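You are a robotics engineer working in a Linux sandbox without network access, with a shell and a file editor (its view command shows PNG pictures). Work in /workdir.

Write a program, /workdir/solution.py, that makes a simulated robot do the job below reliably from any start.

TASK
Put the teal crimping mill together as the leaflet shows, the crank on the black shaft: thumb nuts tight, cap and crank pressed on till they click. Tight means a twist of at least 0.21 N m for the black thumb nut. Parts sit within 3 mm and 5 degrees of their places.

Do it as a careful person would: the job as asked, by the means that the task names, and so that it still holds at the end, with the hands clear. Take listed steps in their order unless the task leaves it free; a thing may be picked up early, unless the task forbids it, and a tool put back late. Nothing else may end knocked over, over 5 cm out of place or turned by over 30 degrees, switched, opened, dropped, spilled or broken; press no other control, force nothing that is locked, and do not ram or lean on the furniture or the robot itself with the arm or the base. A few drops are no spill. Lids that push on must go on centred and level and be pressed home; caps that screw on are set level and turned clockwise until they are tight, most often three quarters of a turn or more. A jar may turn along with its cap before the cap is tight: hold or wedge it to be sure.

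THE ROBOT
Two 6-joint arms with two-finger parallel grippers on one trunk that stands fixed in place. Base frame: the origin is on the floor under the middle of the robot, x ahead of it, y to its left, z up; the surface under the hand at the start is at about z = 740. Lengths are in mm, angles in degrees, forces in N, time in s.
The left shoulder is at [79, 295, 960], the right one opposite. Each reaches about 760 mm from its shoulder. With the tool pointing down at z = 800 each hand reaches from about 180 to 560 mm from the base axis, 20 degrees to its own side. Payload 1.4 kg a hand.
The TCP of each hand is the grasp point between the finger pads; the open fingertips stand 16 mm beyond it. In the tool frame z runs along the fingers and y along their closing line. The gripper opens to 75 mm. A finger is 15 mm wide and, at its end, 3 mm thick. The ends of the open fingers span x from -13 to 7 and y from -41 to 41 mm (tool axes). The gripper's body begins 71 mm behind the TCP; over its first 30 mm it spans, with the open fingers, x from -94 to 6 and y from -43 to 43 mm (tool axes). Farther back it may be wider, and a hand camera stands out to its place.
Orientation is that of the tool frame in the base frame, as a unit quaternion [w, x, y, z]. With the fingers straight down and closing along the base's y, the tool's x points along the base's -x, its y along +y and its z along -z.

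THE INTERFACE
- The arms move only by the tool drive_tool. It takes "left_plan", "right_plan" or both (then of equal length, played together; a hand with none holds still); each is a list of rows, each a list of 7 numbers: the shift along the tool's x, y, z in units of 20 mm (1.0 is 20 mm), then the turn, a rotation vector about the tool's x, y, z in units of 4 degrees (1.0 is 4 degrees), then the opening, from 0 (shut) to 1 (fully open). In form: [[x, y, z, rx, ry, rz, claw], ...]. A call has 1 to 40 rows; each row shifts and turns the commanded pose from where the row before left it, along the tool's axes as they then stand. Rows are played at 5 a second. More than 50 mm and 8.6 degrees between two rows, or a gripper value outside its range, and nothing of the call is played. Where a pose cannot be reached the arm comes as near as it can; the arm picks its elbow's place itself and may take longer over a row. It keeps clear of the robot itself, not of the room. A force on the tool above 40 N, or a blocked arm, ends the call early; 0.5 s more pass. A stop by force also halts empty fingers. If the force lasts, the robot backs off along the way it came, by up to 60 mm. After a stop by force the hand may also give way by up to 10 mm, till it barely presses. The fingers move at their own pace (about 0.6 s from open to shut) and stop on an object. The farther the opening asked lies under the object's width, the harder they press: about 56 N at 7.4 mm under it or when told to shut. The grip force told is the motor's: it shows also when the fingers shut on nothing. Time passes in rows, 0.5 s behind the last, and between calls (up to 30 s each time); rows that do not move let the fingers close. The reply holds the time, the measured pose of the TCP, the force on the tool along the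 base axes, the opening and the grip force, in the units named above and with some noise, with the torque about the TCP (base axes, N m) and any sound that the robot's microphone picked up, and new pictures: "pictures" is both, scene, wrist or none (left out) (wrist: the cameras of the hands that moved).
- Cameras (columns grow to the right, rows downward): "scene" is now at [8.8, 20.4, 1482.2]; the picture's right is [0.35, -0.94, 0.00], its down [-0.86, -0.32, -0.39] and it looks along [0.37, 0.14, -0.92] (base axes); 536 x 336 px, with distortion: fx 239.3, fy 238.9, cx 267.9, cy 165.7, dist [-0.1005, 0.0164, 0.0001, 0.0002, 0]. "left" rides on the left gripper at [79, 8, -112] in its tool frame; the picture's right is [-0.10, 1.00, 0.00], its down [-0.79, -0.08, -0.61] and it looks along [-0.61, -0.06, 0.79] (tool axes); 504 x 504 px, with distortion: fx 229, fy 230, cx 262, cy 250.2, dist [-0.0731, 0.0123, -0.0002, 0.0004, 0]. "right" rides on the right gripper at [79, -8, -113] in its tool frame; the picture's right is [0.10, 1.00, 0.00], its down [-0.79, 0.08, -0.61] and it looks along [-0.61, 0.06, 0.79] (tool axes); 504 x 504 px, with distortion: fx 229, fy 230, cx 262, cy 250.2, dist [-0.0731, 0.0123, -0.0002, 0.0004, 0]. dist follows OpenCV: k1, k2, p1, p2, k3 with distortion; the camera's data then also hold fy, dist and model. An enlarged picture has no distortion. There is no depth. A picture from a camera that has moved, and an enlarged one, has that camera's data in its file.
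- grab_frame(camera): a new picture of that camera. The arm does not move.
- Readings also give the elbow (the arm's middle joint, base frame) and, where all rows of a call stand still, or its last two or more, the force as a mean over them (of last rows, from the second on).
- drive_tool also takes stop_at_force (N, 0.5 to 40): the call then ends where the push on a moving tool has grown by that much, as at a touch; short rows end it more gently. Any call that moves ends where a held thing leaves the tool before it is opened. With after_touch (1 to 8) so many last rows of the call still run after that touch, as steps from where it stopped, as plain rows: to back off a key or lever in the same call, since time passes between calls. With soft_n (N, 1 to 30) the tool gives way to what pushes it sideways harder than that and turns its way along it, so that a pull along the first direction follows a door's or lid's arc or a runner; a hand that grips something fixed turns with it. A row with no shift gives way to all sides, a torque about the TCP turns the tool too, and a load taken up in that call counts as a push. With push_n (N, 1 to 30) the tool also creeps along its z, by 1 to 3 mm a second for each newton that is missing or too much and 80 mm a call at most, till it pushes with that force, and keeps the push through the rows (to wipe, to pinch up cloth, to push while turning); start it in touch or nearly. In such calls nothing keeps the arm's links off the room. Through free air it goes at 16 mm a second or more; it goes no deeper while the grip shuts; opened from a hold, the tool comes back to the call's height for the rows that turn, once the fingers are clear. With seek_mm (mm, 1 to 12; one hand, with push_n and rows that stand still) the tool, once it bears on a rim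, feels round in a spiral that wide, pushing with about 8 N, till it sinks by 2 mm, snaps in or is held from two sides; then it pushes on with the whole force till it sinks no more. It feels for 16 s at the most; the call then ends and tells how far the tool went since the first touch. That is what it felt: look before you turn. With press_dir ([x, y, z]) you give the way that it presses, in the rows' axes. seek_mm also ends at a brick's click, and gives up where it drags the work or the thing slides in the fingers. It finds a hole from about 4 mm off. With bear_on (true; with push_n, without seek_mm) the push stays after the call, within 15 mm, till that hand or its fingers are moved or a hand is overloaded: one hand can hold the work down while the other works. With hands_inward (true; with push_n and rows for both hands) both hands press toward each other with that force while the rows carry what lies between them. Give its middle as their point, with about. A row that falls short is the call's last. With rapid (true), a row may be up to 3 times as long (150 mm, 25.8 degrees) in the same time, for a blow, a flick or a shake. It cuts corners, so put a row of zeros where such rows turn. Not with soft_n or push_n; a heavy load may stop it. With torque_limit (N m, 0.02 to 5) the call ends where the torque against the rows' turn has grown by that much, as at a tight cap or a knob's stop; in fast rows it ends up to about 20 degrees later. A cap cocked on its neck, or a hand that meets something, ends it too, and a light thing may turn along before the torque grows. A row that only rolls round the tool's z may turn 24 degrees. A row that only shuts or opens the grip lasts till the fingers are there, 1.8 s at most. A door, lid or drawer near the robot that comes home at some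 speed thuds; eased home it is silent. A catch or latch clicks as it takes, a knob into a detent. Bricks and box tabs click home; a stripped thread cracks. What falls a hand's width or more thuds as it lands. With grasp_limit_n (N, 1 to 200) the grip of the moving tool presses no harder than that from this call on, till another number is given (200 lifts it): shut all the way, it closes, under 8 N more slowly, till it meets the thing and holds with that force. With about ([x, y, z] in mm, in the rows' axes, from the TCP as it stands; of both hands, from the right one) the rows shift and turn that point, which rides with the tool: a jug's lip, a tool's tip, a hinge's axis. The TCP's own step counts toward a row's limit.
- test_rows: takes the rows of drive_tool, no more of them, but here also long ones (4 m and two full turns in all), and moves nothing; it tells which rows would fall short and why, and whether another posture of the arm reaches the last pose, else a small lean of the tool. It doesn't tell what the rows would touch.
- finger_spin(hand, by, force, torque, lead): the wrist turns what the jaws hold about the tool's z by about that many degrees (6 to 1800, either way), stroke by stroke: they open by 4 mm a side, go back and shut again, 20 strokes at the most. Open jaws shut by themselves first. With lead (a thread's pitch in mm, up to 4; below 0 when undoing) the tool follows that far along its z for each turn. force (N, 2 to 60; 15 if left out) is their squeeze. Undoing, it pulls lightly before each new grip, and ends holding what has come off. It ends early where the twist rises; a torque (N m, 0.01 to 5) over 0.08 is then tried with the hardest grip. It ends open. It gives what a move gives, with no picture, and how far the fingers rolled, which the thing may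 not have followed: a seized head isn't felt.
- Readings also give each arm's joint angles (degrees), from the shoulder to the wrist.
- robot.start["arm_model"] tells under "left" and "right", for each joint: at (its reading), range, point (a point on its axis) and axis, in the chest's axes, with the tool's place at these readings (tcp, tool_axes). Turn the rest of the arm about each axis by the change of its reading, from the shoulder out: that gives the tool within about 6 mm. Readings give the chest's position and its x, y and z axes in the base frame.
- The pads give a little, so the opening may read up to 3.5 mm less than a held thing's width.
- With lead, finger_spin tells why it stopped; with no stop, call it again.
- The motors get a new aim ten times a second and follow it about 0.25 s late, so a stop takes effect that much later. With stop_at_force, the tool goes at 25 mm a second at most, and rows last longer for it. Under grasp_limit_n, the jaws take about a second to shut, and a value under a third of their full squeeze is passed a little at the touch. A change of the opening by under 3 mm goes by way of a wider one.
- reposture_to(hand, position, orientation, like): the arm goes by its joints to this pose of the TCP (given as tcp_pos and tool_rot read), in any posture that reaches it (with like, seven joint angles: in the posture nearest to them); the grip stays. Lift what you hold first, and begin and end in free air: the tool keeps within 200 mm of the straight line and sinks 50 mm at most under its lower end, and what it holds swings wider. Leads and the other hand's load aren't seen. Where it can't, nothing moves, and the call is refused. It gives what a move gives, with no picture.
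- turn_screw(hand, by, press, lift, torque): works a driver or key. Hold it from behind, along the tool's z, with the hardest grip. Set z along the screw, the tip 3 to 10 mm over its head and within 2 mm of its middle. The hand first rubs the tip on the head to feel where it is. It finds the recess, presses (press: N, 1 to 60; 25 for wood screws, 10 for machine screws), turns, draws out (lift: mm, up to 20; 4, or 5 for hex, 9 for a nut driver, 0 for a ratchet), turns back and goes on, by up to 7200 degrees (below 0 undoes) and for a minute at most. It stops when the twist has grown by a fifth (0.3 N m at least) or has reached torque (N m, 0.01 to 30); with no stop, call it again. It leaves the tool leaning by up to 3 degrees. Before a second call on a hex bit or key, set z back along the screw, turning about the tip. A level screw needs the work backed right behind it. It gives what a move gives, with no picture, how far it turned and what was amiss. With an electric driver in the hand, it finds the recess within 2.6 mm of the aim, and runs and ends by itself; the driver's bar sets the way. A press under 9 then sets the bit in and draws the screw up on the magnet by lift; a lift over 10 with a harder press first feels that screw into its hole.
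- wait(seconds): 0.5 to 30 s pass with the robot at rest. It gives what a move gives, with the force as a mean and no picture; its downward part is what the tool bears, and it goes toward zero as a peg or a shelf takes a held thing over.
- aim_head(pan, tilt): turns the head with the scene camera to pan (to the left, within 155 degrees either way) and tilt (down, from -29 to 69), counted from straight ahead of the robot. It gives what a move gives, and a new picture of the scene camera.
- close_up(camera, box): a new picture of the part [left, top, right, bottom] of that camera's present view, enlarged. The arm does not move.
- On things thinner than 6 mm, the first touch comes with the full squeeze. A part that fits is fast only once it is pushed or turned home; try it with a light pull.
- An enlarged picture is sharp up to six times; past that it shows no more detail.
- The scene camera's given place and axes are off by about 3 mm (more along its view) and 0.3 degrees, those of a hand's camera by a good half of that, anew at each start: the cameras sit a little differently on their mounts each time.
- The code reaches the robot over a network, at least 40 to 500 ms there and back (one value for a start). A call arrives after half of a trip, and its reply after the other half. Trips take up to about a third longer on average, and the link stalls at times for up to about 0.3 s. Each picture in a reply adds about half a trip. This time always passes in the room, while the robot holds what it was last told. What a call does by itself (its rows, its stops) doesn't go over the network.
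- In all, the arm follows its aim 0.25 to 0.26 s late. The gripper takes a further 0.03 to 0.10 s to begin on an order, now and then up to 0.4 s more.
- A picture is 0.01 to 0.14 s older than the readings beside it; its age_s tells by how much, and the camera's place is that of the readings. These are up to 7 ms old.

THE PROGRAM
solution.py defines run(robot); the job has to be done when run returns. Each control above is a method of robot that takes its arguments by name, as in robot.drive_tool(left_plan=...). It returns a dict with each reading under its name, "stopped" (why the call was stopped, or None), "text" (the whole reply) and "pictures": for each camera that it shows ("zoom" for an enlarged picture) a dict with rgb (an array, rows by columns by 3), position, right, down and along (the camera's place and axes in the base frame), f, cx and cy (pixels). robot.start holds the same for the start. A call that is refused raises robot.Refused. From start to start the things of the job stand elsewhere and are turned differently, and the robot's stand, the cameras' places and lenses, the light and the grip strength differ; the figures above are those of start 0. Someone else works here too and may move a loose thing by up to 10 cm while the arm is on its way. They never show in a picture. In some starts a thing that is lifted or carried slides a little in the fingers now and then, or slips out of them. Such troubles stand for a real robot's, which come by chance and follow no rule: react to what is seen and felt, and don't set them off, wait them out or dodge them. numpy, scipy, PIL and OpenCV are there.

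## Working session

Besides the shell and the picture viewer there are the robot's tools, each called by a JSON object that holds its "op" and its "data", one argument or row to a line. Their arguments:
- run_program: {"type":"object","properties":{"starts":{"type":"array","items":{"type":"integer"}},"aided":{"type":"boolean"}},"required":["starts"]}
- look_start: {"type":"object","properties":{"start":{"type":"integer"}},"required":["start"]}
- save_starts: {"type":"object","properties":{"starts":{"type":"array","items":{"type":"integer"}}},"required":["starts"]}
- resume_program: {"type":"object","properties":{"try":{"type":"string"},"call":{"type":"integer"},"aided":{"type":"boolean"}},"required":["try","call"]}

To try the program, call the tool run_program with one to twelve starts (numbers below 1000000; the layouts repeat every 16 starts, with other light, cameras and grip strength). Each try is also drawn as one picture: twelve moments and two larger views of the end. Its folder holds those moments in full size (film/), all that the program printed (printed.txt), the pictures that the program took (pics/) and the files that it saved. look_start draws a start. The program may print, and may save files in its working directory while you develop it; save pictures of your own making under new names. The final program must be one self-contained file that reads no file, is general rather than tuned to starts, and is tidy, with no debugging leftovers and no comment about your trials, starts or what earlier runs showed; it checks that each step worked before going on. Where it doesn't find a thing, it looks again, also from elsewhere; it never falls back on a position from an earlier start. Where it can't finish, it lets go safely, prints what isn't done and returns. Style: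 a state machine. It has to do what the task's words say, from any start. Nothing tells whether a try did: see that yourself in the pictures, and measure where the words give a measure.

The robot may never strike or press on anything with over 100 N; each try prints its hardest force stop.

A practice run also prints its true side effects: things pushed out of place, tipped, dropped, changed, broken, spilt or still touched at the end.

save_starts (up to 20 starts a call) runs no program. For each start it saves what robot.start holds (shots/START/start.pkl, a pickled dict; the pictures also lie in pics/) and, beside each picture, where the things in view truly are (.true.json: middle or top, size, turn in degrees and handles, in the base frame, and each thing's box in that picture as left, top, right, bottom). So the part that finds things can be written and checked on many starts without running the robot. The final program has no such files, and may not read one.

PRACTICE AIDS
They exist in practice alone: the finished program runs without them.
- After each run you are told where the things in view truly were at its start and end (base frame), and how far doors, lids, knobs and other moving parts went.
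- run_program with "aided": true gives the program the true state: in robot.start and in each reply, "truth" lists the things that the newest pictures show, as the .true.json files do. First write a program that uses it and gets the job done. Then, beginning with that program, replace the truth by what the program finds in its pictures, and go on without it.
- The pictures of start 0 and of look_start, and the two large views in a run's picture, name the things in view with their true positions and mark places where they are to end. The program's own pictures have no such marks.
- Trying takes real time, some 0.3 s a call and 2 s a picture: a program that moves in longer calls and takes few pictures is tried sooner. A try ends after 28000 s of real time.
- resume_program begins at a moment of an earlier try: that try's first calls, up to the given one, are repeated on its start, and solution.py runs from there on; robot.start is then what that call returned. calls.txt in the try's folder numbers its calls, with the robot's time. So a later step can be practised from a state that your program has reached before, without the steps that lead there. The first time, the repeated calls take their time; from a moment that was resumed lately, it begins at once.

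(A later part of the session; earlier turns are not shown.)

{"op": "run_program", "data": {
  "starts": [100,101,102,103,104,105,106,107,108,109,110,111],
  "aided": true
}}

```text
start 100: the program ran to its end; ended at 1486 s after 767 calls; force stops 0; side effects: none; picture: runs/039_start100/film.png
truly, at the start (base frame, mm): brass bush middle [263.0, 20.0, 749.0], turned -176.0 degrees; silver shafted roller middle [355.0, -73.0, 754.0], turned 3.0 degrees; nylon gear middle [457.0, -165.0, 748.0], turned -80.0 degrees; brass bush middle [308.0, -23.0, 749.0], turned -25.0 degrees; black shafted roller middle [535.0, 270.0, 808.0], turned -96.0 degrees; nylon gear middle [300.0, -134.0, 748.0], turned 145.0 degrees; bridge bar middle [488.0, -277.0, 762.0], turned -87.0 degrees; black thumb nut middle [392.0, 199.0, 748.0], turned 70.0 degrees; black thumb nut middle [513.0, -59.0, 748.0], turned -1.0 degrees; red shaft cap middle [349.0, 34.0, 746.0], turned -51.0 degrees; red crank middle [258.0, -244.0, 749.0], turned -46.0 degrees; parts board middle [461.0, -278.0, 752.0], turned -87.0 degrees; large petal middle [304.0, -460.0, 767.0], turned 0.0 degrees; large petal middle [434.0, -460.0, 767.0], turned 0.0 degrees; roller block middle [531.0, 236.0, 753.0], turned -96.0 degrees; large petal middle [304.0, -530.0, 767.0], turned 0.0 degrees
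truly, at the end (base frame, mm): silver shafted roller middle [428.0, 5.0, 804.0], turned 132.0 degrees; nylon gear middle [428.0, -26.0, 843.0], turned -58.0 degrees; black shafted roller middle [428.0, -26.0, 808.0], turned -21.0 degrees; nylon gear middle [428.0, 5.0, 843.0], turned 107.0 degrees; bridge bar middle [428.0, -10.0, 831.0], turned 90.0 degrees; black thumb nut middle [428.0, 54.0, 843.0], turned 36.0 degrees; black thumb nut middle [428.0, -74.0, 843.0], turned -99.0 degrees; red shaft cap middle [428.0, 5.0, 858.0], turned 8.0 degrees; red crank middle [427.0, -47.0, 877.0], turned -91.0 degrees; large petal middle [304.0, -530.0, 767.0], turned 0.0 degrees; large petal middle [304.0, -460.0, 767.0], turned 0.0 degrees; large petal middle [304.0, -600.0, 767.0], turned 0.0 degrees; name plate middle [298.0, 465.0, 769.0], turned -90.0 degrees; petal drying bar middle [273.0, -565.0, 750.0], turned -90.0 degrees; large petal middle [304.0, -670.0, 767.0], turned 0.0 degrees; slotted block middle [298.0, 465.0, 749.0], turned -90.0 degrees
The mill is put together.

start 101: the program ran to its end; ended at 1693 s after 746 calls; force stops 0; side effects: none; picture: runs/039_start101/film.png
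truly, at the start (base frame, mm): brass bush middle [563.0, 157.0, 749.0], turned -81.0 degrees; silver shafted roller middle [361.0, 64.0, 754.0], turned -107.0 degrees; nylon gear middle [615.0, 91.0, 748.0], turned -6.0 degrees; brass bush middle [579.0, 404.0, 749.0], turned -40.0 degrees; black shafted roller middle [487.0, 290.0, 808.0], turned -58.0 degrees; nylon gear middle [387.0, 167.0, 748.0], turned 36.0 degrees; bridge bar middle [492.0, -149.0, 762.0], turned -79.0 degrees; black thumb nut middle [342.0, -2.0, 748.0], turned -5.0 degrees; black thumb nut middle [574.0, -48.0, 748.0], turned 118.0 degrees; red shaft cap middle [378.0, 118.0, 746.0], turned 86.0 degrees; red crank middle [330.0, -70.0, 749.0], turned -124.0 degrees; roller block middle [506.0, 260.0, 753.0], turned -58.0 degrees; parts board middle [466.0, -154.0, 752.0], turned -79.0 degrees; large petal middle [354.0, -360.0, 767.0], turned 0.0 degrees; large petal middle [354.0, -430.0, 767.0], turned 0.0 degrees; large petal middle [484.0, -360.0, 767.0], turned 0.0 degrees
truly, at the end (base frame, mm): brass bush middle [478.0, 76.0, 757.0], turned -115.0 degrees; silver shafted roller middle [477.0, 105.0, 804.0], turned 86.0 degrees; nylon gear middle [477.0, 105.0, 843.0], turned 42.0 degrees; brass bush middle [478.0, 105.0, 757.0], turned -35.0 degrees; black shafted roller middle [478.0, 75.0, 808.0], turned 81.0 degrees; nylon gear middle [478.0, 75.0, 843.0], turned 27.0 degrees; bridge bar middle [477.0, 90.0, 831.0], turned 90.0 degrees; black thumb nut middle [478.0, 154.0, 843.0], turned -18.0 degrees; black thumb nut middle [478.0, 26.0, 843.0], turned 86.0 degrees; red shaft cap middle [477.0, 105.0, 858.0], turned 61.0 degrees; red crank middle [478.0, 54.0, 877.0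], turned -89.0 degrees; large petal middle [354.0, -500.0, 767.0], turned 0.0 degrees; large petal middle [354.0, -570.0, 767.0], turned 0.0 degrees; name plate middle [348.0, 565.0, 769.0], turned -90.0 degrees; large petal middle [354.0, -430.0, 767.0], turned 0.0 degrees; petal drying bar middle [323.0, -465.0, 750.0], turned -90.0 degrees
Trouble: no hand can take the gear from where it lies.
Trouble: no hand can take the gear from where it lies.
Trouble: no hand can take the gear from where it lies.
Trouble: no hand can take the gear from where it lies.
The mill is put together.

start 102: the program ran to its end; ended at 1503 s after 740 calls; force stops 0; side effects: none; picture: runs/039_start102/film.png
truly, at the start (base frame, mm): brass bush middle [300.0, 289.0, 749.0], turned 157.0 degrees; silver shafted roller middle [250.0, 111.0, 754.0], turned 111.0 degrees; nylon gear middle [274.0, -46.0, 748.0], turned 4.0 degrees; brass bush middle [188.0, 243.0, 749.0], turned -119.0 degrees; black shafted roller middle [376.0, 232.0, 808.0], turned -83.0 degrees; nylon gear middle [211.0, -269.0, 748.0], turned -134.0 degrees; bridge bar middle [450.0, -290.0, 762.0], turned -51.0 degrees; black thumb nut middle [512.0, -41.0, 748.0], turned 1.0 degrees; black thumb nut middle [307.0, 11.0, 748.0], turned -146.0 degrees; red shaft cap middle [489.0, 46.0, 746.0], turned 51.0 degrees; red crank middle [261.0, -143.0, 749.0], turned 81.0 degrees; roller block middle [380.0, 197.0, 753.0], turned -83.0 degrees; parts board middle [430.0, -307.0, 752.0], turned -51.0 degrees; pink crepe daisy middle [363.0, 360.0, 781.0], turned -90.0 degrees; white crepe daisy middle [438.0, 360.0, 781.0], turned -90.0 degrees; name plate middle [248.0, 415.0, 769.0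], turned -90.0 degrees
truly, at the end (base frame, mm): silver shafted roller middle [378.0, -45.0, 804.0], turned 94.0 degrees; nylon gear middle [378.0, -45.0, 843.0], turned 115.0 degrees; black shafted roller middle [378.0, -76.0, 808.0], turned -151.0 degrees; nylon gear middle [378.0, -75.0, 843.0], turned -138.0 degrees; bridge bar middle [378.0, -61.0, 831.0], turned 90.0 degrees; black thumb nut middle [378.0, -124.0, 843.0], turned 48.0 degrees; black thumb nut middle [378.0, 4.0, 843.0], turned -31.0 degrees; red shaft cap middle [378.0, -45.0, 858.0], turned -138.0 degrees; red crank middle [378.0, -97.0, 877.0], turned -90.0 degrees; large petal middle [254.0, -510.0, 767.0], turned 0.0 degrees; large petal middle [254.0, -580.0, 767.0], turned 0.0 degrees; large petal middle [254.0, -650.0, 767.0], turned 0.0 degrees; dry foam block middle [253.0, 635.0, 766.0], turned -88.0 degrees; name plate middle [248.0, 415.0, 769.0], turned -90.0 degrees; petal drying bar middle [223.0, -615.0, 750.0], turned -90.0 degrees; slotted block middle [248.0, 415.0, 749.0], turned -90.0 degrees
Trouble: the brass bush is not where it seemed to be.
Trouble: the brass bush is not where it seemed to be.
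Trouble: the thumb nut is not where it seemed to be.
The mill is put together.

start 103: the program ran to its end; ended at 1360 s after 672 calls; force stops 0; side effects: none; picture: runs/039_start103/film.png
truly, at the start (base frame, mm): brass bush middle [460.0, 100.0, 749.0], turned 116.0 degrees; silver shafted roller middle [267.0, 37.0, 754.0], turned -170.0 degrees; nylon gear middle [509.0, -62.0, 748.0], turned -54.0 degrees; brass bush middle [249.0, 198.0, 749.0], turned -69.0 degrees; black shafted roller middle [410.0, 241.0, 808.0], turned -68.0 degrees; nylon gear middle [306.0, -205.0, 748.0], turned -17.0 degrees; bridge bar middle [477.0, -234.0, 762.0], turned -81.0 degrees; black thumb nut middle [206.0, -7.0, 748.0], turned 47.0 degrees; black thumb nut middle [447.0, -51.0, 748.0], turned -40.0 degrees; red shaft cap middle [332.0, -121.0, 746.0], turned -114.0 degrees; red crank middle [249.0, -85.0, 749.0], turned 48.0 degrees; roller block middle [423.0, 208.0, 753.0], turned -68.0 degrees; parts board middle [451.0, -238.0, 752.0], turned -81.0 degrees; large petal middle [254.0, -460.0, 767.0], turned 0.0 degrees; pink crepe daisy middle [363.0, 410.0, 781.0], turned -90.0 degrees; large petal middle [384.0, -460.0, 767.0], turned 0.0 degrees
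truly, at the end (base frame, mm): silver shafted roller middle [378.0, 5.0, 804.0], turned 121.0 degrees; nylon gear middle [378.0, -25.0, 843.0], turned -66.0 degrees; black shafted roller middle [378.0, -24.0, 808.0], turned -166.0 degrees; nylon gear middle [378.0, 5.0, 843.0], turned 1.0 degrees; bridge bar middle [378.0, -10.0, 831.0], turned 90.0 degrees; black thumb nut middle [378.0, 54.0, 843.0], turned 163.0 degrees; black thumb nut middle [378.0, -74.0, 843.0], turned 91.0 degrees; red shaft cap middle [378.0, 5.0, 858.0], turned -68.0 degrees; red crank middle [378.0, -46.0, 877.0], turned -90.0 degrees; large petal middle [254.0, -530.0, 767.0], turned 0.0 degrees; large petal middle [254.0, -600.0, 767.0], turned 0.0 degrees; large petal middle [254.0, -460.0, 767.0], turned 0.0 degrees; name plate middle [248.0, 465.0, 769.0], turned -90.0 degrees; petal drying bar middle [223.0, -565.0, 750.0], turned -90.0 degrees; slotted block middle [248.0, 465.0, 749.0], turned -90.0 degrees; large petal middle [254.0, -670.0, 767.0], turned 0.0 degrees
The mill is put together.

start 104: the program ran to its end; ended at 1460 s after 698 calls; force stops 0; side effects: none; picture: runs/039_start104/film.png
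truly, at the start (base frame, mm): brass bush middle [360.0, 224.0, 749.0], turned 68.0 degrees; silver shafted roller middle [289.0, 77.0, 754.0], turned -98.0 degrees; nylon gear middle [338.0, -145.0, 748.0], turned -33.0 degrees; brass bush middle [527.0, 40.0, 749.0], turned -86.0 degrees; black shafted roller middle [458.0, 245.0, 808.0], turned -90.0 degrees; nylon gear middle [381.0, 111.0, 748.0], turned 4.0 degrees; bridge bar middle [514.0, -217.0, 762.0], turned -87.0 degrees; black thumb nut middle [543.0, 200.0, 748.0], turned -122.0 degrees; black thumb nut middle [488.0, 314.0, 748.0], turned 121.0 degrees; red shaft cap middle [249.0, 152.0, 746.0], turned 170.0 degrees; red crank middle [306.0, -41.0, 749.0], turned -26.0 degrees; name plate middle [298.0, 465.0, 769.0], turned -90.0 degrees; slotted block middle [298.0, 465.0, 749.0], turned -90.0 degrees; pink crepe daisy middle [413.0, 410.0, 781.0], turned -90.0 degrees; dry foam block middle [303.0, 685.0, 766.0], turned -88.0 degrees; white crepe daisy middle [488.0, 490.0, 781.0], turned -90.0 degrees
truly, at the end (base frame, mm): silver shafted roller middle [428.0, 5.0, 804.0], turned 80.0 degrees; nylon gear middle [428.0, 5.0, 843.0], turned -68.0 degrees; black shafted roller middle [428.0, -25.0, 808.0], turned -161.0 degrees; nylon gear middle [428.0, -25.0, 843.0], turned -95.0 degrees; bridge bar middle [428.0, -10.0, 831.0], turned -90.0 degrees; black thumb nut middle [428.0, -74.0, 843.0], turned -161.0 degrees; black thumb nut middle [428.0, 54.0, 843.0], turned 94.0 degrees; red shaft cap middle [428.0, 5.0, 858.0], turned -61.0 degrees; red crank middle [429.0, -46.0, 877.0], turned -89.0 degrees; large petal middle [304.0, -530.0, 767.0], turned 0.0 degrees; large petal middle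 [304.0, -600.0, 767.0], turned 0.0 degrees; large petal middle [304.0, -460.0, 767.0], turned 0.0 degrees; name plate middle [298.0, 465.0, 769.0], turned -90.0 degrees; petal drying bar middle [273.0, -565.0, 750.0], turned -90.0 degrees; slotted block middle [298.0, 465.0, 749.0], turned -90.0 degrees; large petal middle [304.0, -670.0, 767.0], turned 0.0 degrees
The mill is put together.

start 105: the program ran to its end; ended at 1364 s after 625 calls; force stops 0; side effects: none; picture: runs/039_start105/film.png
truly, at the start (base frame, mm): brass bush middle [387.0, 283.0, 749.0], turned -75.0 degrees; silver shafted roller middle [479.0, 9.0, 754.0], turned -158.0 degrees; nylon gear middle [231.0, -308.0, 748.0], turned -12.0 degrees; brass bush middle [231.0, 231.0, 749.0], turned 62.0 degrees; black shafted roller middle [381.0, 178.0, 808.0], turned -96.0 degrees; nylon gear middle [247.0, -153.0, 748.0], turned 47.0 degrees; bridge bar middle [443.0, -308.0, 762.0], turned -87.0 degrees; black thumb nut middle [538.0, 129.0, 748.0], turned -159.0 degrees; black thumb nut middle [228.0, 131.0, 748.0], turned 85.0 degrees; red shaft cap middle [484.0, -155.0, 746.0], turned -122.0 degrees; red crank middle [459.0, -73.0, 749.0], turned 10.0 degrees; roller block middle [377.0, 144.0, 753.0], turned -96.0 degrees; pink crepe daisy middle [363.0, 360.0, 781.0], turned -90.0 degrees; white crepe daisy middle [438.0, 360.0, 781.0], turned -90.0 degrees; parts board middle [416.0, -309.0, 752.0], turned -87.0 degrees; name plate middle [248.0, 415.0, 769.0], turned -90.0 degrees
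truly, at the end (base frame, mm): brass bush middle [378.0, -45.0, 757.0], turned 137.0 degrees; silver shafted roller middle [378.0, -45.0, 804.0], turned 122.0 degrees; nylon gear middle [378.0, -75.0, 843.0], turned 104.0 degrees; brass bush middle [378.0, -75.0, 757.0], turned -48.0 degrees; black shafted roller middle [378.0, -75.0, 808.0], turned -91.0 degrees; nylon gear middle [378.0, -45.0, 843.0], turned 149.0 degrees; bridge bar middle [378.0, -59.0, 831.0], turned 90.0 degrees; black thumb nut middle [378.0, -124.0, 843.0], turned 126.0 degrees; black thumb nut middle [378.0, 4.0, 843.0], turned 172.0 degrees; red shaft cap middle [378.0, -45.0, 858.0], turned -141.0 degrees; red crank middle [459.0, -73.0, 749.0], turned 10.0 degrees; large petal middle [254.0, -510.0, 767.0], turned 0.0 degrees; large petal middle [254.0, -580.0, 767.0], turned 0.0 degrees; large petal middle [254.0, -650.0, 767.0], turned 0.0 degrees; name plate middle [248.0, 415.0, 769.0], turned -90.0 degrees; dry foam block middle [253.0, 635.0, 766.0], turned -88.0 degrees
Trouble: something holds up the right hand.
Trouble: the right arm does not reach there.
Trouble: the right arm does not reach there.
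Trouble: the right arm does not reach there.
Trouble: the right arm does not reach there.
Trouble: the right arm does not reach there.
Trouble: the right arm does not reach there.
Trouble: the right arm does not reach there.
Trouble: the right arm does not reach there.
Trouble: the right arm does not reach there.
While letting go: the right arm does not reach there.
Not done: crank (right)

start 106: the program ran to its end; ended at 1283 s after 684 calls; force stops 0; side effects: none; picture: runs/039_start106/film.png
truly, at the start (base frame, mm): brass bush middle [590.0, 104.0, 749.0], turned -170.0 degrees; silver shafted roller middle [379.0, 258.0, 754.0], turned 12.0 degrees; nylon gear middle [448.0, -191.0, 748.0], turned 101.0 degrees; brass bush middle [331.0, 3.0, 749.0], turned -96.0 degrees; black shafted roller middle [519.0, 291.0, 808.0], turned -90.0 degrees; nylon gear middle [410.0, -301.0, 748.0], turned -26.0 degrees; bridge bar middle [565.0, -243.0, 762.0], turned -92.0 degrees; black thumb nut middle [355.0, 47.0, 748.0], turned 19.0 degrees; black thumb nut middle [586.0, -107.0, 748.0], turned -180.0 degrees; red shaft cap middle [283.0, 85.0, 746.0], turned 14.0 degrees; red crank middle [382.0, -60.0, 749.0], turned -105.0 degrees; name plate middle [348.0, 465.0, 769.0], turned -90.0 degrees; large petal middle [354.0, -460.0, 767.0], turned 0.0 degrees; large petal middle [354.0, -530.0, 767.0], turned 0.0 degrees; slotted block middle [348.0, 465.0, 749.0], turned -90.0 degrees; large petal middle [354.0, -600.0, 767.0], turned 0.0 degrees
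truly, at the end (base frame, mm): brass bush middle [478.0, -26.0, 757.0], turned 176.0 degrees; silver shafted roller middle [478.0, 5.0, 804.0], turned 101.0 degrees; nylon gear middle [478.0, 5.0, 843.0], turned 118.0 degrees; brass bush middle [478.0, 4.0, 757.0], turned 116.0 degrees; black shafted roller middle [478.0, -26.0, 808.0], turned -44.0 degrees; nylon gear middle [478.0, -26.0, 843.0], turned -3.0 degrees; bridge bar middle [478.0, -10.0, 831.0], turned -90.0 degrees; black thumb nut middle [478.0, 54.0, 843.0], turned 2.0 degrees; black thumb nut middle [478.0, -74.0, 843.0], turned 129.0 degrees; red shaft cap middle [478.0, 5.0, 858.0], turned 151.0 degrees; red crank middle [478.0, -47.0, 877.0], turned -91.0 degrees; large petal middle [354.0, -530.0, 767.0], turned 0.0 degrees; large petal middle [354.0, -600.0, 767.0], turned 0.0 degrees; large petal middle [354.0, -460.0, 767.0], turned 0.0 degrees; name plate middle [348.0, 465.0, 769.0], turned -90.0 degrees; petal drying bar middle [323.0, -565.0, 750.0], turned -90.0 degrees
Trouble: the right arm does not reach there.
The mill is put together.

start 107: the program ran to its end; ended at 1395 s after 708 calls; force stops 0; side effects: none; picture: runs/039_start107/film.png
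truly, at the start (base frame, mm): brass bush middle [586.0, 352.0, 749.0], turned -72.0 degrees; silver shafted roller middle [362.0, -49.0, 754.0], turned -1.0 degrees; nylon gear middle [307.0, 136.0, 748.0], turned 79.0 degrees; brass bush middle [318.0, 85.0, 749.0], turned 36.0 degrees; black shafted roller middle [406.0, 277.0, 808.0], turned -60.0 degrees; nylon gear middle [274.0, -107.0, 748.0], turned 160.0 degrees; bridge bar middle [431.0, -222.0, 762.0], turned -87.0 degrees; black thumb nut middle [551.0, 293.0, 748.0], turned 1.0 degrees; black thumb nut middle [307.0, -55.0, 748.0], turned -164.0 degrees; red shaft cap middle [554.0, 33.0, 746.0], turned 19.0 degrees; red crank middle [532.0, -36.0, 749.0], turned -128.0 degrees; roller block middle [424.0, 247.0, 753.0], turned -60.0 degrees; pink crepe daisy middle [413.0, 460.0, 781.0], turned -90.0 degrees; parts board middle [404.0, -224.0, 752.0], turned -87.0 degrees; white crepe daisy middle [488.0, 460.0, 781.0], turned -90.0 degrees; name plate middle [298.0, 515.0, 769.0], turned -90.0 degrees
truly, at the end (base frame, mm): brass bush middle [428.0, 25.0, 757.0], turned -80.0 degrees; silver shafted roller middle [428.0, 55.0, 804.0], turned 67.0 degrees; nylon gear middle [428.0, 55.0, 843.0], turned 78.0 degrees; brass bush middle [428.0, 55.0, 757.0], turned -157.0 degrees; black shafted roller middle [428.0, 25.0, 808.0], turned 25.0 degrees; nylon gear middle [428.0, 25.0, 843.0], turned -17.0 degrees; bridge bar middle [428.0, 40.0, 831.0], turned 90.0 degrees; black thumb nut middle [428.0, -24.0, 843.0], turned -76.0 degrees; black thumb nut middle [428.0, 104.0, 843.0], turned -27.0 degrees; red shaft cap middle [428.0, 55.0, 858.0], turned 77.0 degrees; red crank middle [428.0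, 3.0, 877.0], turned -90.0 degrees; large petal middle [304.0, -550.0, 767.0], turned 0.0 degrees; name plate middle [298.0, 515.0, 769.0], turned -90.0 degrees; large petal middle [304.0, -480.0, 767.0], turned 0.0 degrees; large petal middle [304.0, -620.0, 767.0], turned 0.0 degrees; petal drying bar middle [273.0, -515.0, 750.0], turned -90.0 degrees
Trouble: the thumb nut is not where it seemed to be.
The mill is put together.

start 108: the program ran to its end; ended at 1750 s after 817 calls; force stops 0; side effects: none; picture: runs/039_start108/film.png
truly, at the start (base frame, mm): brass bush middle [271.0, 88.0, 749.0], turned -55.0 degrees; silver shafted roller middle [499.0, 65.0, 754.0], turned -142.0 degrees; nylon gear middle [220.0, 60.0, 748.0], turned 150.0 degrees; brass bush middle [206.0, 284.0, 749.0], turned 112.0 degrees; black shafted roller middle [467.0, 279.0, 808.0], turned -84.0 degrees; nylon gear middle [217.0, -39.0, 748.0], turned 88.0 degrees; bridge bar middle [422.0, -164.0, 762.0], turned -82.0 degrees; black thumb nut middle [323.0, 314.0, 748.0], turned 166.0 degrees; black thumb nut middle [285.0, -86.0, 748.0], turned 12.0 degrees; red shaft cap middle [343.0, 170.0, 746.0], turned -171.0 degrees; red crank middle [277.0, -190.0, 749.0], turned -119.0 degrees; parts board middle [396.0, -168.0, 752.0], turned -82.0 degrees; roller block middle [471.0, 244.0, 753.0], turned -84.0 degrees; large petal middle [254.0, -410.0, 767.0], turned 0.0 degrees; large petal middle [384.0, -410.0, 767.0], turned 0.0 degrees; pink crepe daisy middle [363.0, 460.0, 781.0], turned -90.0 degrees
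truly, at the end (base frame, mm): silver shafted roller middle [378.0, 56.0, 804.0], turned 123.0 degrees; nylon gear middle [378.0, 25.0, 843.0], turned 112.0 degrees; brass bush middle [378.0, 25.0, 757.0], turned 122.0 degrees; black shafted roller middle [378.0, 25.0, 808.0], turned -24.0 degrees; nylon gear middle [378.0, 56.0, 843.0], turned 175.0 degrees; bridge bar middle [378.0, 41.0, 831.0], turned -90.0 degrees; black thumb nut middle [378.0, -24.0, 843.0], turned -153.0 degrees; black thumb nut middle [378.0, 104.0, 843.0], turned 103.0 degrees; red shaft cap middle [378.0, 56.0, 858.0], turned 62.0 degrees; red crank middle [377.0, 4.0, 877.0], turned -92.0 degrees; large petal middle [254.0, -550.0, 767.0], turned 0.0 degrees; large petal middle [254.0, -480.0, 767.0], turned 0.0 degrees; name plate middle [248.0, 515.0, 769.0], turned -90.0 degrees; large petal middle [254.0, -620.0, 767.0], turned 0.0 degrees; petal drying bar middle [223.0, -515.0, 750.0], turned -90.0 degrees; large petal middle [254.0, -410.0, 767.0], turned 0.0 degrees
Trouble: the thumb nut is not where it seemed to be.
Trouble: the fingers missed the gear.
Trouble: no hand can take the gear from where it lies.
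Trouble: no hand can take the gear from where it lies.
Trouble: the fingers missed the gear.
The mill is put together.

start 109: the program ran to its end; ended at 1669 s after 810 calls; force stops 0; side effects: none; picture: runs/039_start109/film.png
truly, at the start (base frame, mm): brass bush middle [357.0, -69.0, 749.0], turned -144.0 degrees; silver shafted roller middle [555.0, -37.0, 757.0], turned -96.0 degrees; nylon gear middle [464.0, 54.0, 748.0], turned -158.0 degrees; brass bush middle [384.0, -24.0, 749.0], turned -135.0 degrees; black shafted roller middle [560.0, 147.0, 808.0], turned -107.0 degrees; nylon gear middle [366.0, -232.0, 748.0], turned -67.0 degrees; bridge bar middle [479.0, -349.0, 762.0], turned -81.0 degrees; black thumb nut middle [357.0, -122.0, 748.0], turned 8.0 degrees; black thumb nut middle [575.0, -202.0, 748.0], turned -33.0 degrees; red crank middle [386.0, -382.0, 753.0], turned -98.0 degrees; parts board middle [452.0, -353.0, 752.0], turned -81.0 degrees; large petal middle [354.0, -560.0, 767.0], turned 0.0 degrees; pink crepe daisy middle [463.0, 310.0, 781.0], turned -90.0 degrees; roller block middle [550.0, 114.0, 753.0], turned -107.0 degrees; name plate middle [348.0, 365.0, 769.0], turned -90.0 degrees; slotted block middle [348.0, 365.0, 749.0], turned -90.0 degrees
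truly, at the end (base frame, mm): silver shafted roller middle [478.0, -95.0, 804.0], turned 93.0 degrees; nylon gear middle [477.0, -125.0, 843.0], turned -137.0 degrees; brass bush middle [478.0, -95.0, 757.0], turned 150.0 degrees; black shafted roller middle [477.0, -125.0, 808.0], turned 169.0 degrees; nylon gear middle [478.0, -95.0, 843.0], turned -71.0 degrees; bridge bar middle [478.0, -109.0, 831.0], turned 90.0 degrees; black thumb nut middle [478.0, -46.0, 843.0], turned -177.0 degrees; black thumb nut middle [478.0, -174.0, 843.0], turned -76.0 degrees; red shaft cap middle [478.0, -95.0, 858.0], turned 124.0 degrees; red crank middle [477.0, -146.0, 877.0], turned -90.0 degrees; large petal middle [354.0, -560.0, 767.0], turned 0.0 degrees; dry foam block middle [353.0, 585.0, 766.0], turned -88.0 degrees; large petal middle [354.0, -630.0, 767.0], turned 0.0 degrees; petal drying bar middle [323.0, -665.0, 750.0], turned -90.0 degrees; large petal middle [354.0, -700.0, 767.0], turned 0.0 degrees; name plate middle [348.0, 365.0, 769.0], turned -90.0 degrees
Trouble: a silver shafted roller is not found.
Trouble: the silver shafted roller is not seen in the fingers.
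The mill is put together.

start 110: the program ran to its end; ended at 1380 s after 697 calls; force stops 0; side effects: none; picture: runs/039_start110/film.png
truly, at the start (base frame, mm): brass bush middle [390.0, 258.0, 749.0], turned 87.0 degrees; silver shafted roller middle [253.0, 135.0, 754.0], turned -98.0 degrees; nylon gear middle [434.0, 41.0, 748.0], turned 114.0 degrees; brass bush middle [281.0, 57.0, 749.0], turned -150.0 degrees; black shafted roller middle [440.0, 184.0, 808.0], turned -108.0 degrees; nylon gear middle [316.0, -188.0, 748.0], turned 133.0 degrees; bridge bar middle [470.0, -309.0, 762.0], turned -87.0 degrees; black thumb nut middle [594.0, 221.0, 748.0], turned -163.0 degrees; black thumb nut middle [266.0, -284.0, 748.0], turned 29.0 degrees; red shaft cap middle [284.0, -85.0, 746.0], turned 76.0 degrees; red crank middle [497.0, -12.0, 749.0], turned 81.0 degrees; name plate middle [248.0, 415.0, 769.0], turned -90.0 degrees; pink crepe daisy middle [363.0, 360.0, 781.0], turned -90.0 degrees; slotted block middle [248.0, 415.0, 749.0], turned -90.0 degrees; white crepe daisy middle [438.0, 440.0, 781.0], turned -90.0 degrees; white crepe daisy middle [438.0, 360.0, 781.0], turned -90.0 degrees
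truly, at the end (base frame, mm): silver shafted roller middle [378.0, -45.0, 804.0], turned 94.0 degrees; nylon gear middle [378.0, -75.0, 843.0], turned 134.0 degrees; black shafted roller middle [377.0, -75.0, 808.0], turned -175.0 degrees; nylon gear middle [377.0, -45.0, 843.0], turned 21.0 degrees; bridge bar middle [378.0, -59.0, 831.0], turned 90.0 degrees; black thumb nut middle [378.0, -124.0, 843.0], turned 94.0 degrees; black thumb nut middle [378.0, 4.0, 843.0], turned 59.0 degrees; red shaft cap middle [378.0, -45.0, 858.0], turned 31.0 degrees; red crank middle [377.0, -96.0, 877.0], turned -90.0 degrees; large petal middle [254.0, -510.0, 767.0], turned 0.0 degrees; large petal middle [254.0, -580.0, 767.0], turned 0.0 degrees; large petal middle [254.0, -650.0, 767.0], turned 0.0 degrees; dry foam block middle [253.0, 635.0, 766.0], turned -88.0 degrees; name plate middle [248.0, 415.0, 769.0], turned -90.0 degrees; petal drying bar middle [223.0, -615.0, 750.0], turned -90.0 degrees; large petal middle [384.0, -510.0, 767.0], turned 0.0 degrees
The mill is put together.

start 111: the program ran to its end; ended at 1467 s after 690 calls; force stops 0; side effects: none; picture: runs/039_start111/film.png
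truly, at the start (base frame, mm): brass bush middle [265.0, 316.0, 749.0], turned 118.0 degrees; silver shafted roller middle [549.0, 30.0, 754.0], turned -97.0 degrees; nylon gear middle [255.0, 27.0, 748.0], turned -23.0 degrees; brass bush middle [504.0, -27.0, 749.0], turned -12.0 degrees; black shafted roller middle [488.0, 279.0, 808.0], turned -94.0 degrees; nylon gear middle [513.0, -116.0, 748.0], turned 10.0 degrees; bridge bar middle [443.0, -283.0, 762.0], turned -89.0 degrees; black thumb nut middle [403.0, 171.0, 748.0], turned 65.0 degrees; black thumb nut middle [523.0, 116.0, 748.0], turned -19.0 degrees; red shaft cap middle [543.0, -188.0, 746.0], turned 158.0 degrees; red crank middle [394.0, -295.0, 757.0], turned -76.0 degrees; large petal middle [304.0, -460.0, 767.0], turned 0.0 degrees; large petal middle [304.0, -530.0, 767.0], turned 0.0 degrees; large petal middle [304.0, -600.0, 767.0], turned 0.0 degrees; large petal middle [434.0, -460.0, 767.0], turned 0.0 degrees; petal drying bar middle [273.0, -565.0, 750.0], turned -90.0 degrees
truly, at the end (base frame, mm): brass bush middle [428.0, 5.0, 757.0], turned -67.0 degrees; silver shafted roller middle [428.0, 5.0, 804.0], turned -119.0 degrees; nylon gear middle [427.0, 5.0, 843.0], turned 75.0 degrees; brass bush middle [428.0, -25.0, 757.0], turned 67.0 degrees; black shafted roller middle [428.0, -26.0, 808.0], turned -37.0 degrees; nylon gear middle [428.0, -26.0, 843.0], turned 20.0 degrees; bridge bar middle [428.0, -10.0, 831.0], turned 90.0 degrees; black thumb nut middle [428.0, 54.0, 843.0], turned 28.0 degrees; black thumb nut middle [428.0, -74.0, 843.0], turned -143.0 degrees; red shaft cap middle [428.0, 5.0, 858.0], turned -137.0 degrees; red crank middle [428.0, -47.0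, 877.0], turned -90.0 degrees; large petal middle [304.0, -530.0, 767.0], turned 0.0 degrees; large petal middle [304.0, -600.0, 767.0], turned 0.0 degrees; large petal middle [304.0, -460.0, 767.0], turned 0.0 degrees; name plate middle [298.0, 465.0, 769.0], turned -90.0 degrees; petal drying bar middle [273.0, -565.0, 750.0], turned -90.0 degrees
The mill is put together.
```

```bash
cd /workdir; ls; ls dev dev/src; wc -l dev/src/*; ls runs | tail -15
```

```text
__pycache__
dev
pics
runs
shots
solution.py
start0
dev:
base0.py
base1.py
base2.py
cam.py
dbg.py
dbgmk.sh
errmodel.py
ev.py
exp_drop.py
exp_tilt.py
exp_tumble.py
explore_probe.py
explore_survey.py
fit0.py
geo_mill.py
mk.sh
mock.py
mont.py
ov.sh
pk.py
r.sh
shapefit.py
shapefit2.py
src
sub.py
t2.py
t_examine.py
t_fits.py
t_plan.py
t_rests.py
t_show.py
t_stitch.py
t_survey.py
tr.sh
trace.py
w.py

dev/src:
a_math.py
b_kin.py
c_vision.py
d_parts.py
e_survey.py
f_arm.py
g_plan.py
h_job.py
    97 dev/src/a_math.py
    70 dev/src/b_kin.py
   394 dev/src/c_vision.py
   125 dev/src/d_parts.py
   157 dev/src/e_survey.py
   302 dev/src/f_arm.py
   318 dev/src/g_plan.py
   795 dev/src/h_job.py
  2258 total
036_start5
037_start5
038_start5
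039_start100
039_start101
039_start102
039_start103
039_start104
039_start105
039_start106
039_start107
039_start108
039_start109
039_start110
039_start111
```

```bash
cd /workdir; export OMP_NUM_THREADS=1 OPENBLAS_NUM_THREADS=1; python dev/ev.py 039_start105 | cut -c1-220 | head -80
```

```text
== 039_start105
crank (right): exa604 [.57/90 .58/92] l60 r90 app610 <something holds up right hand> <right arm does not reach there> <right arm does not reach there> <right arm does not reach there> <right arm does not reach there> <ri
```

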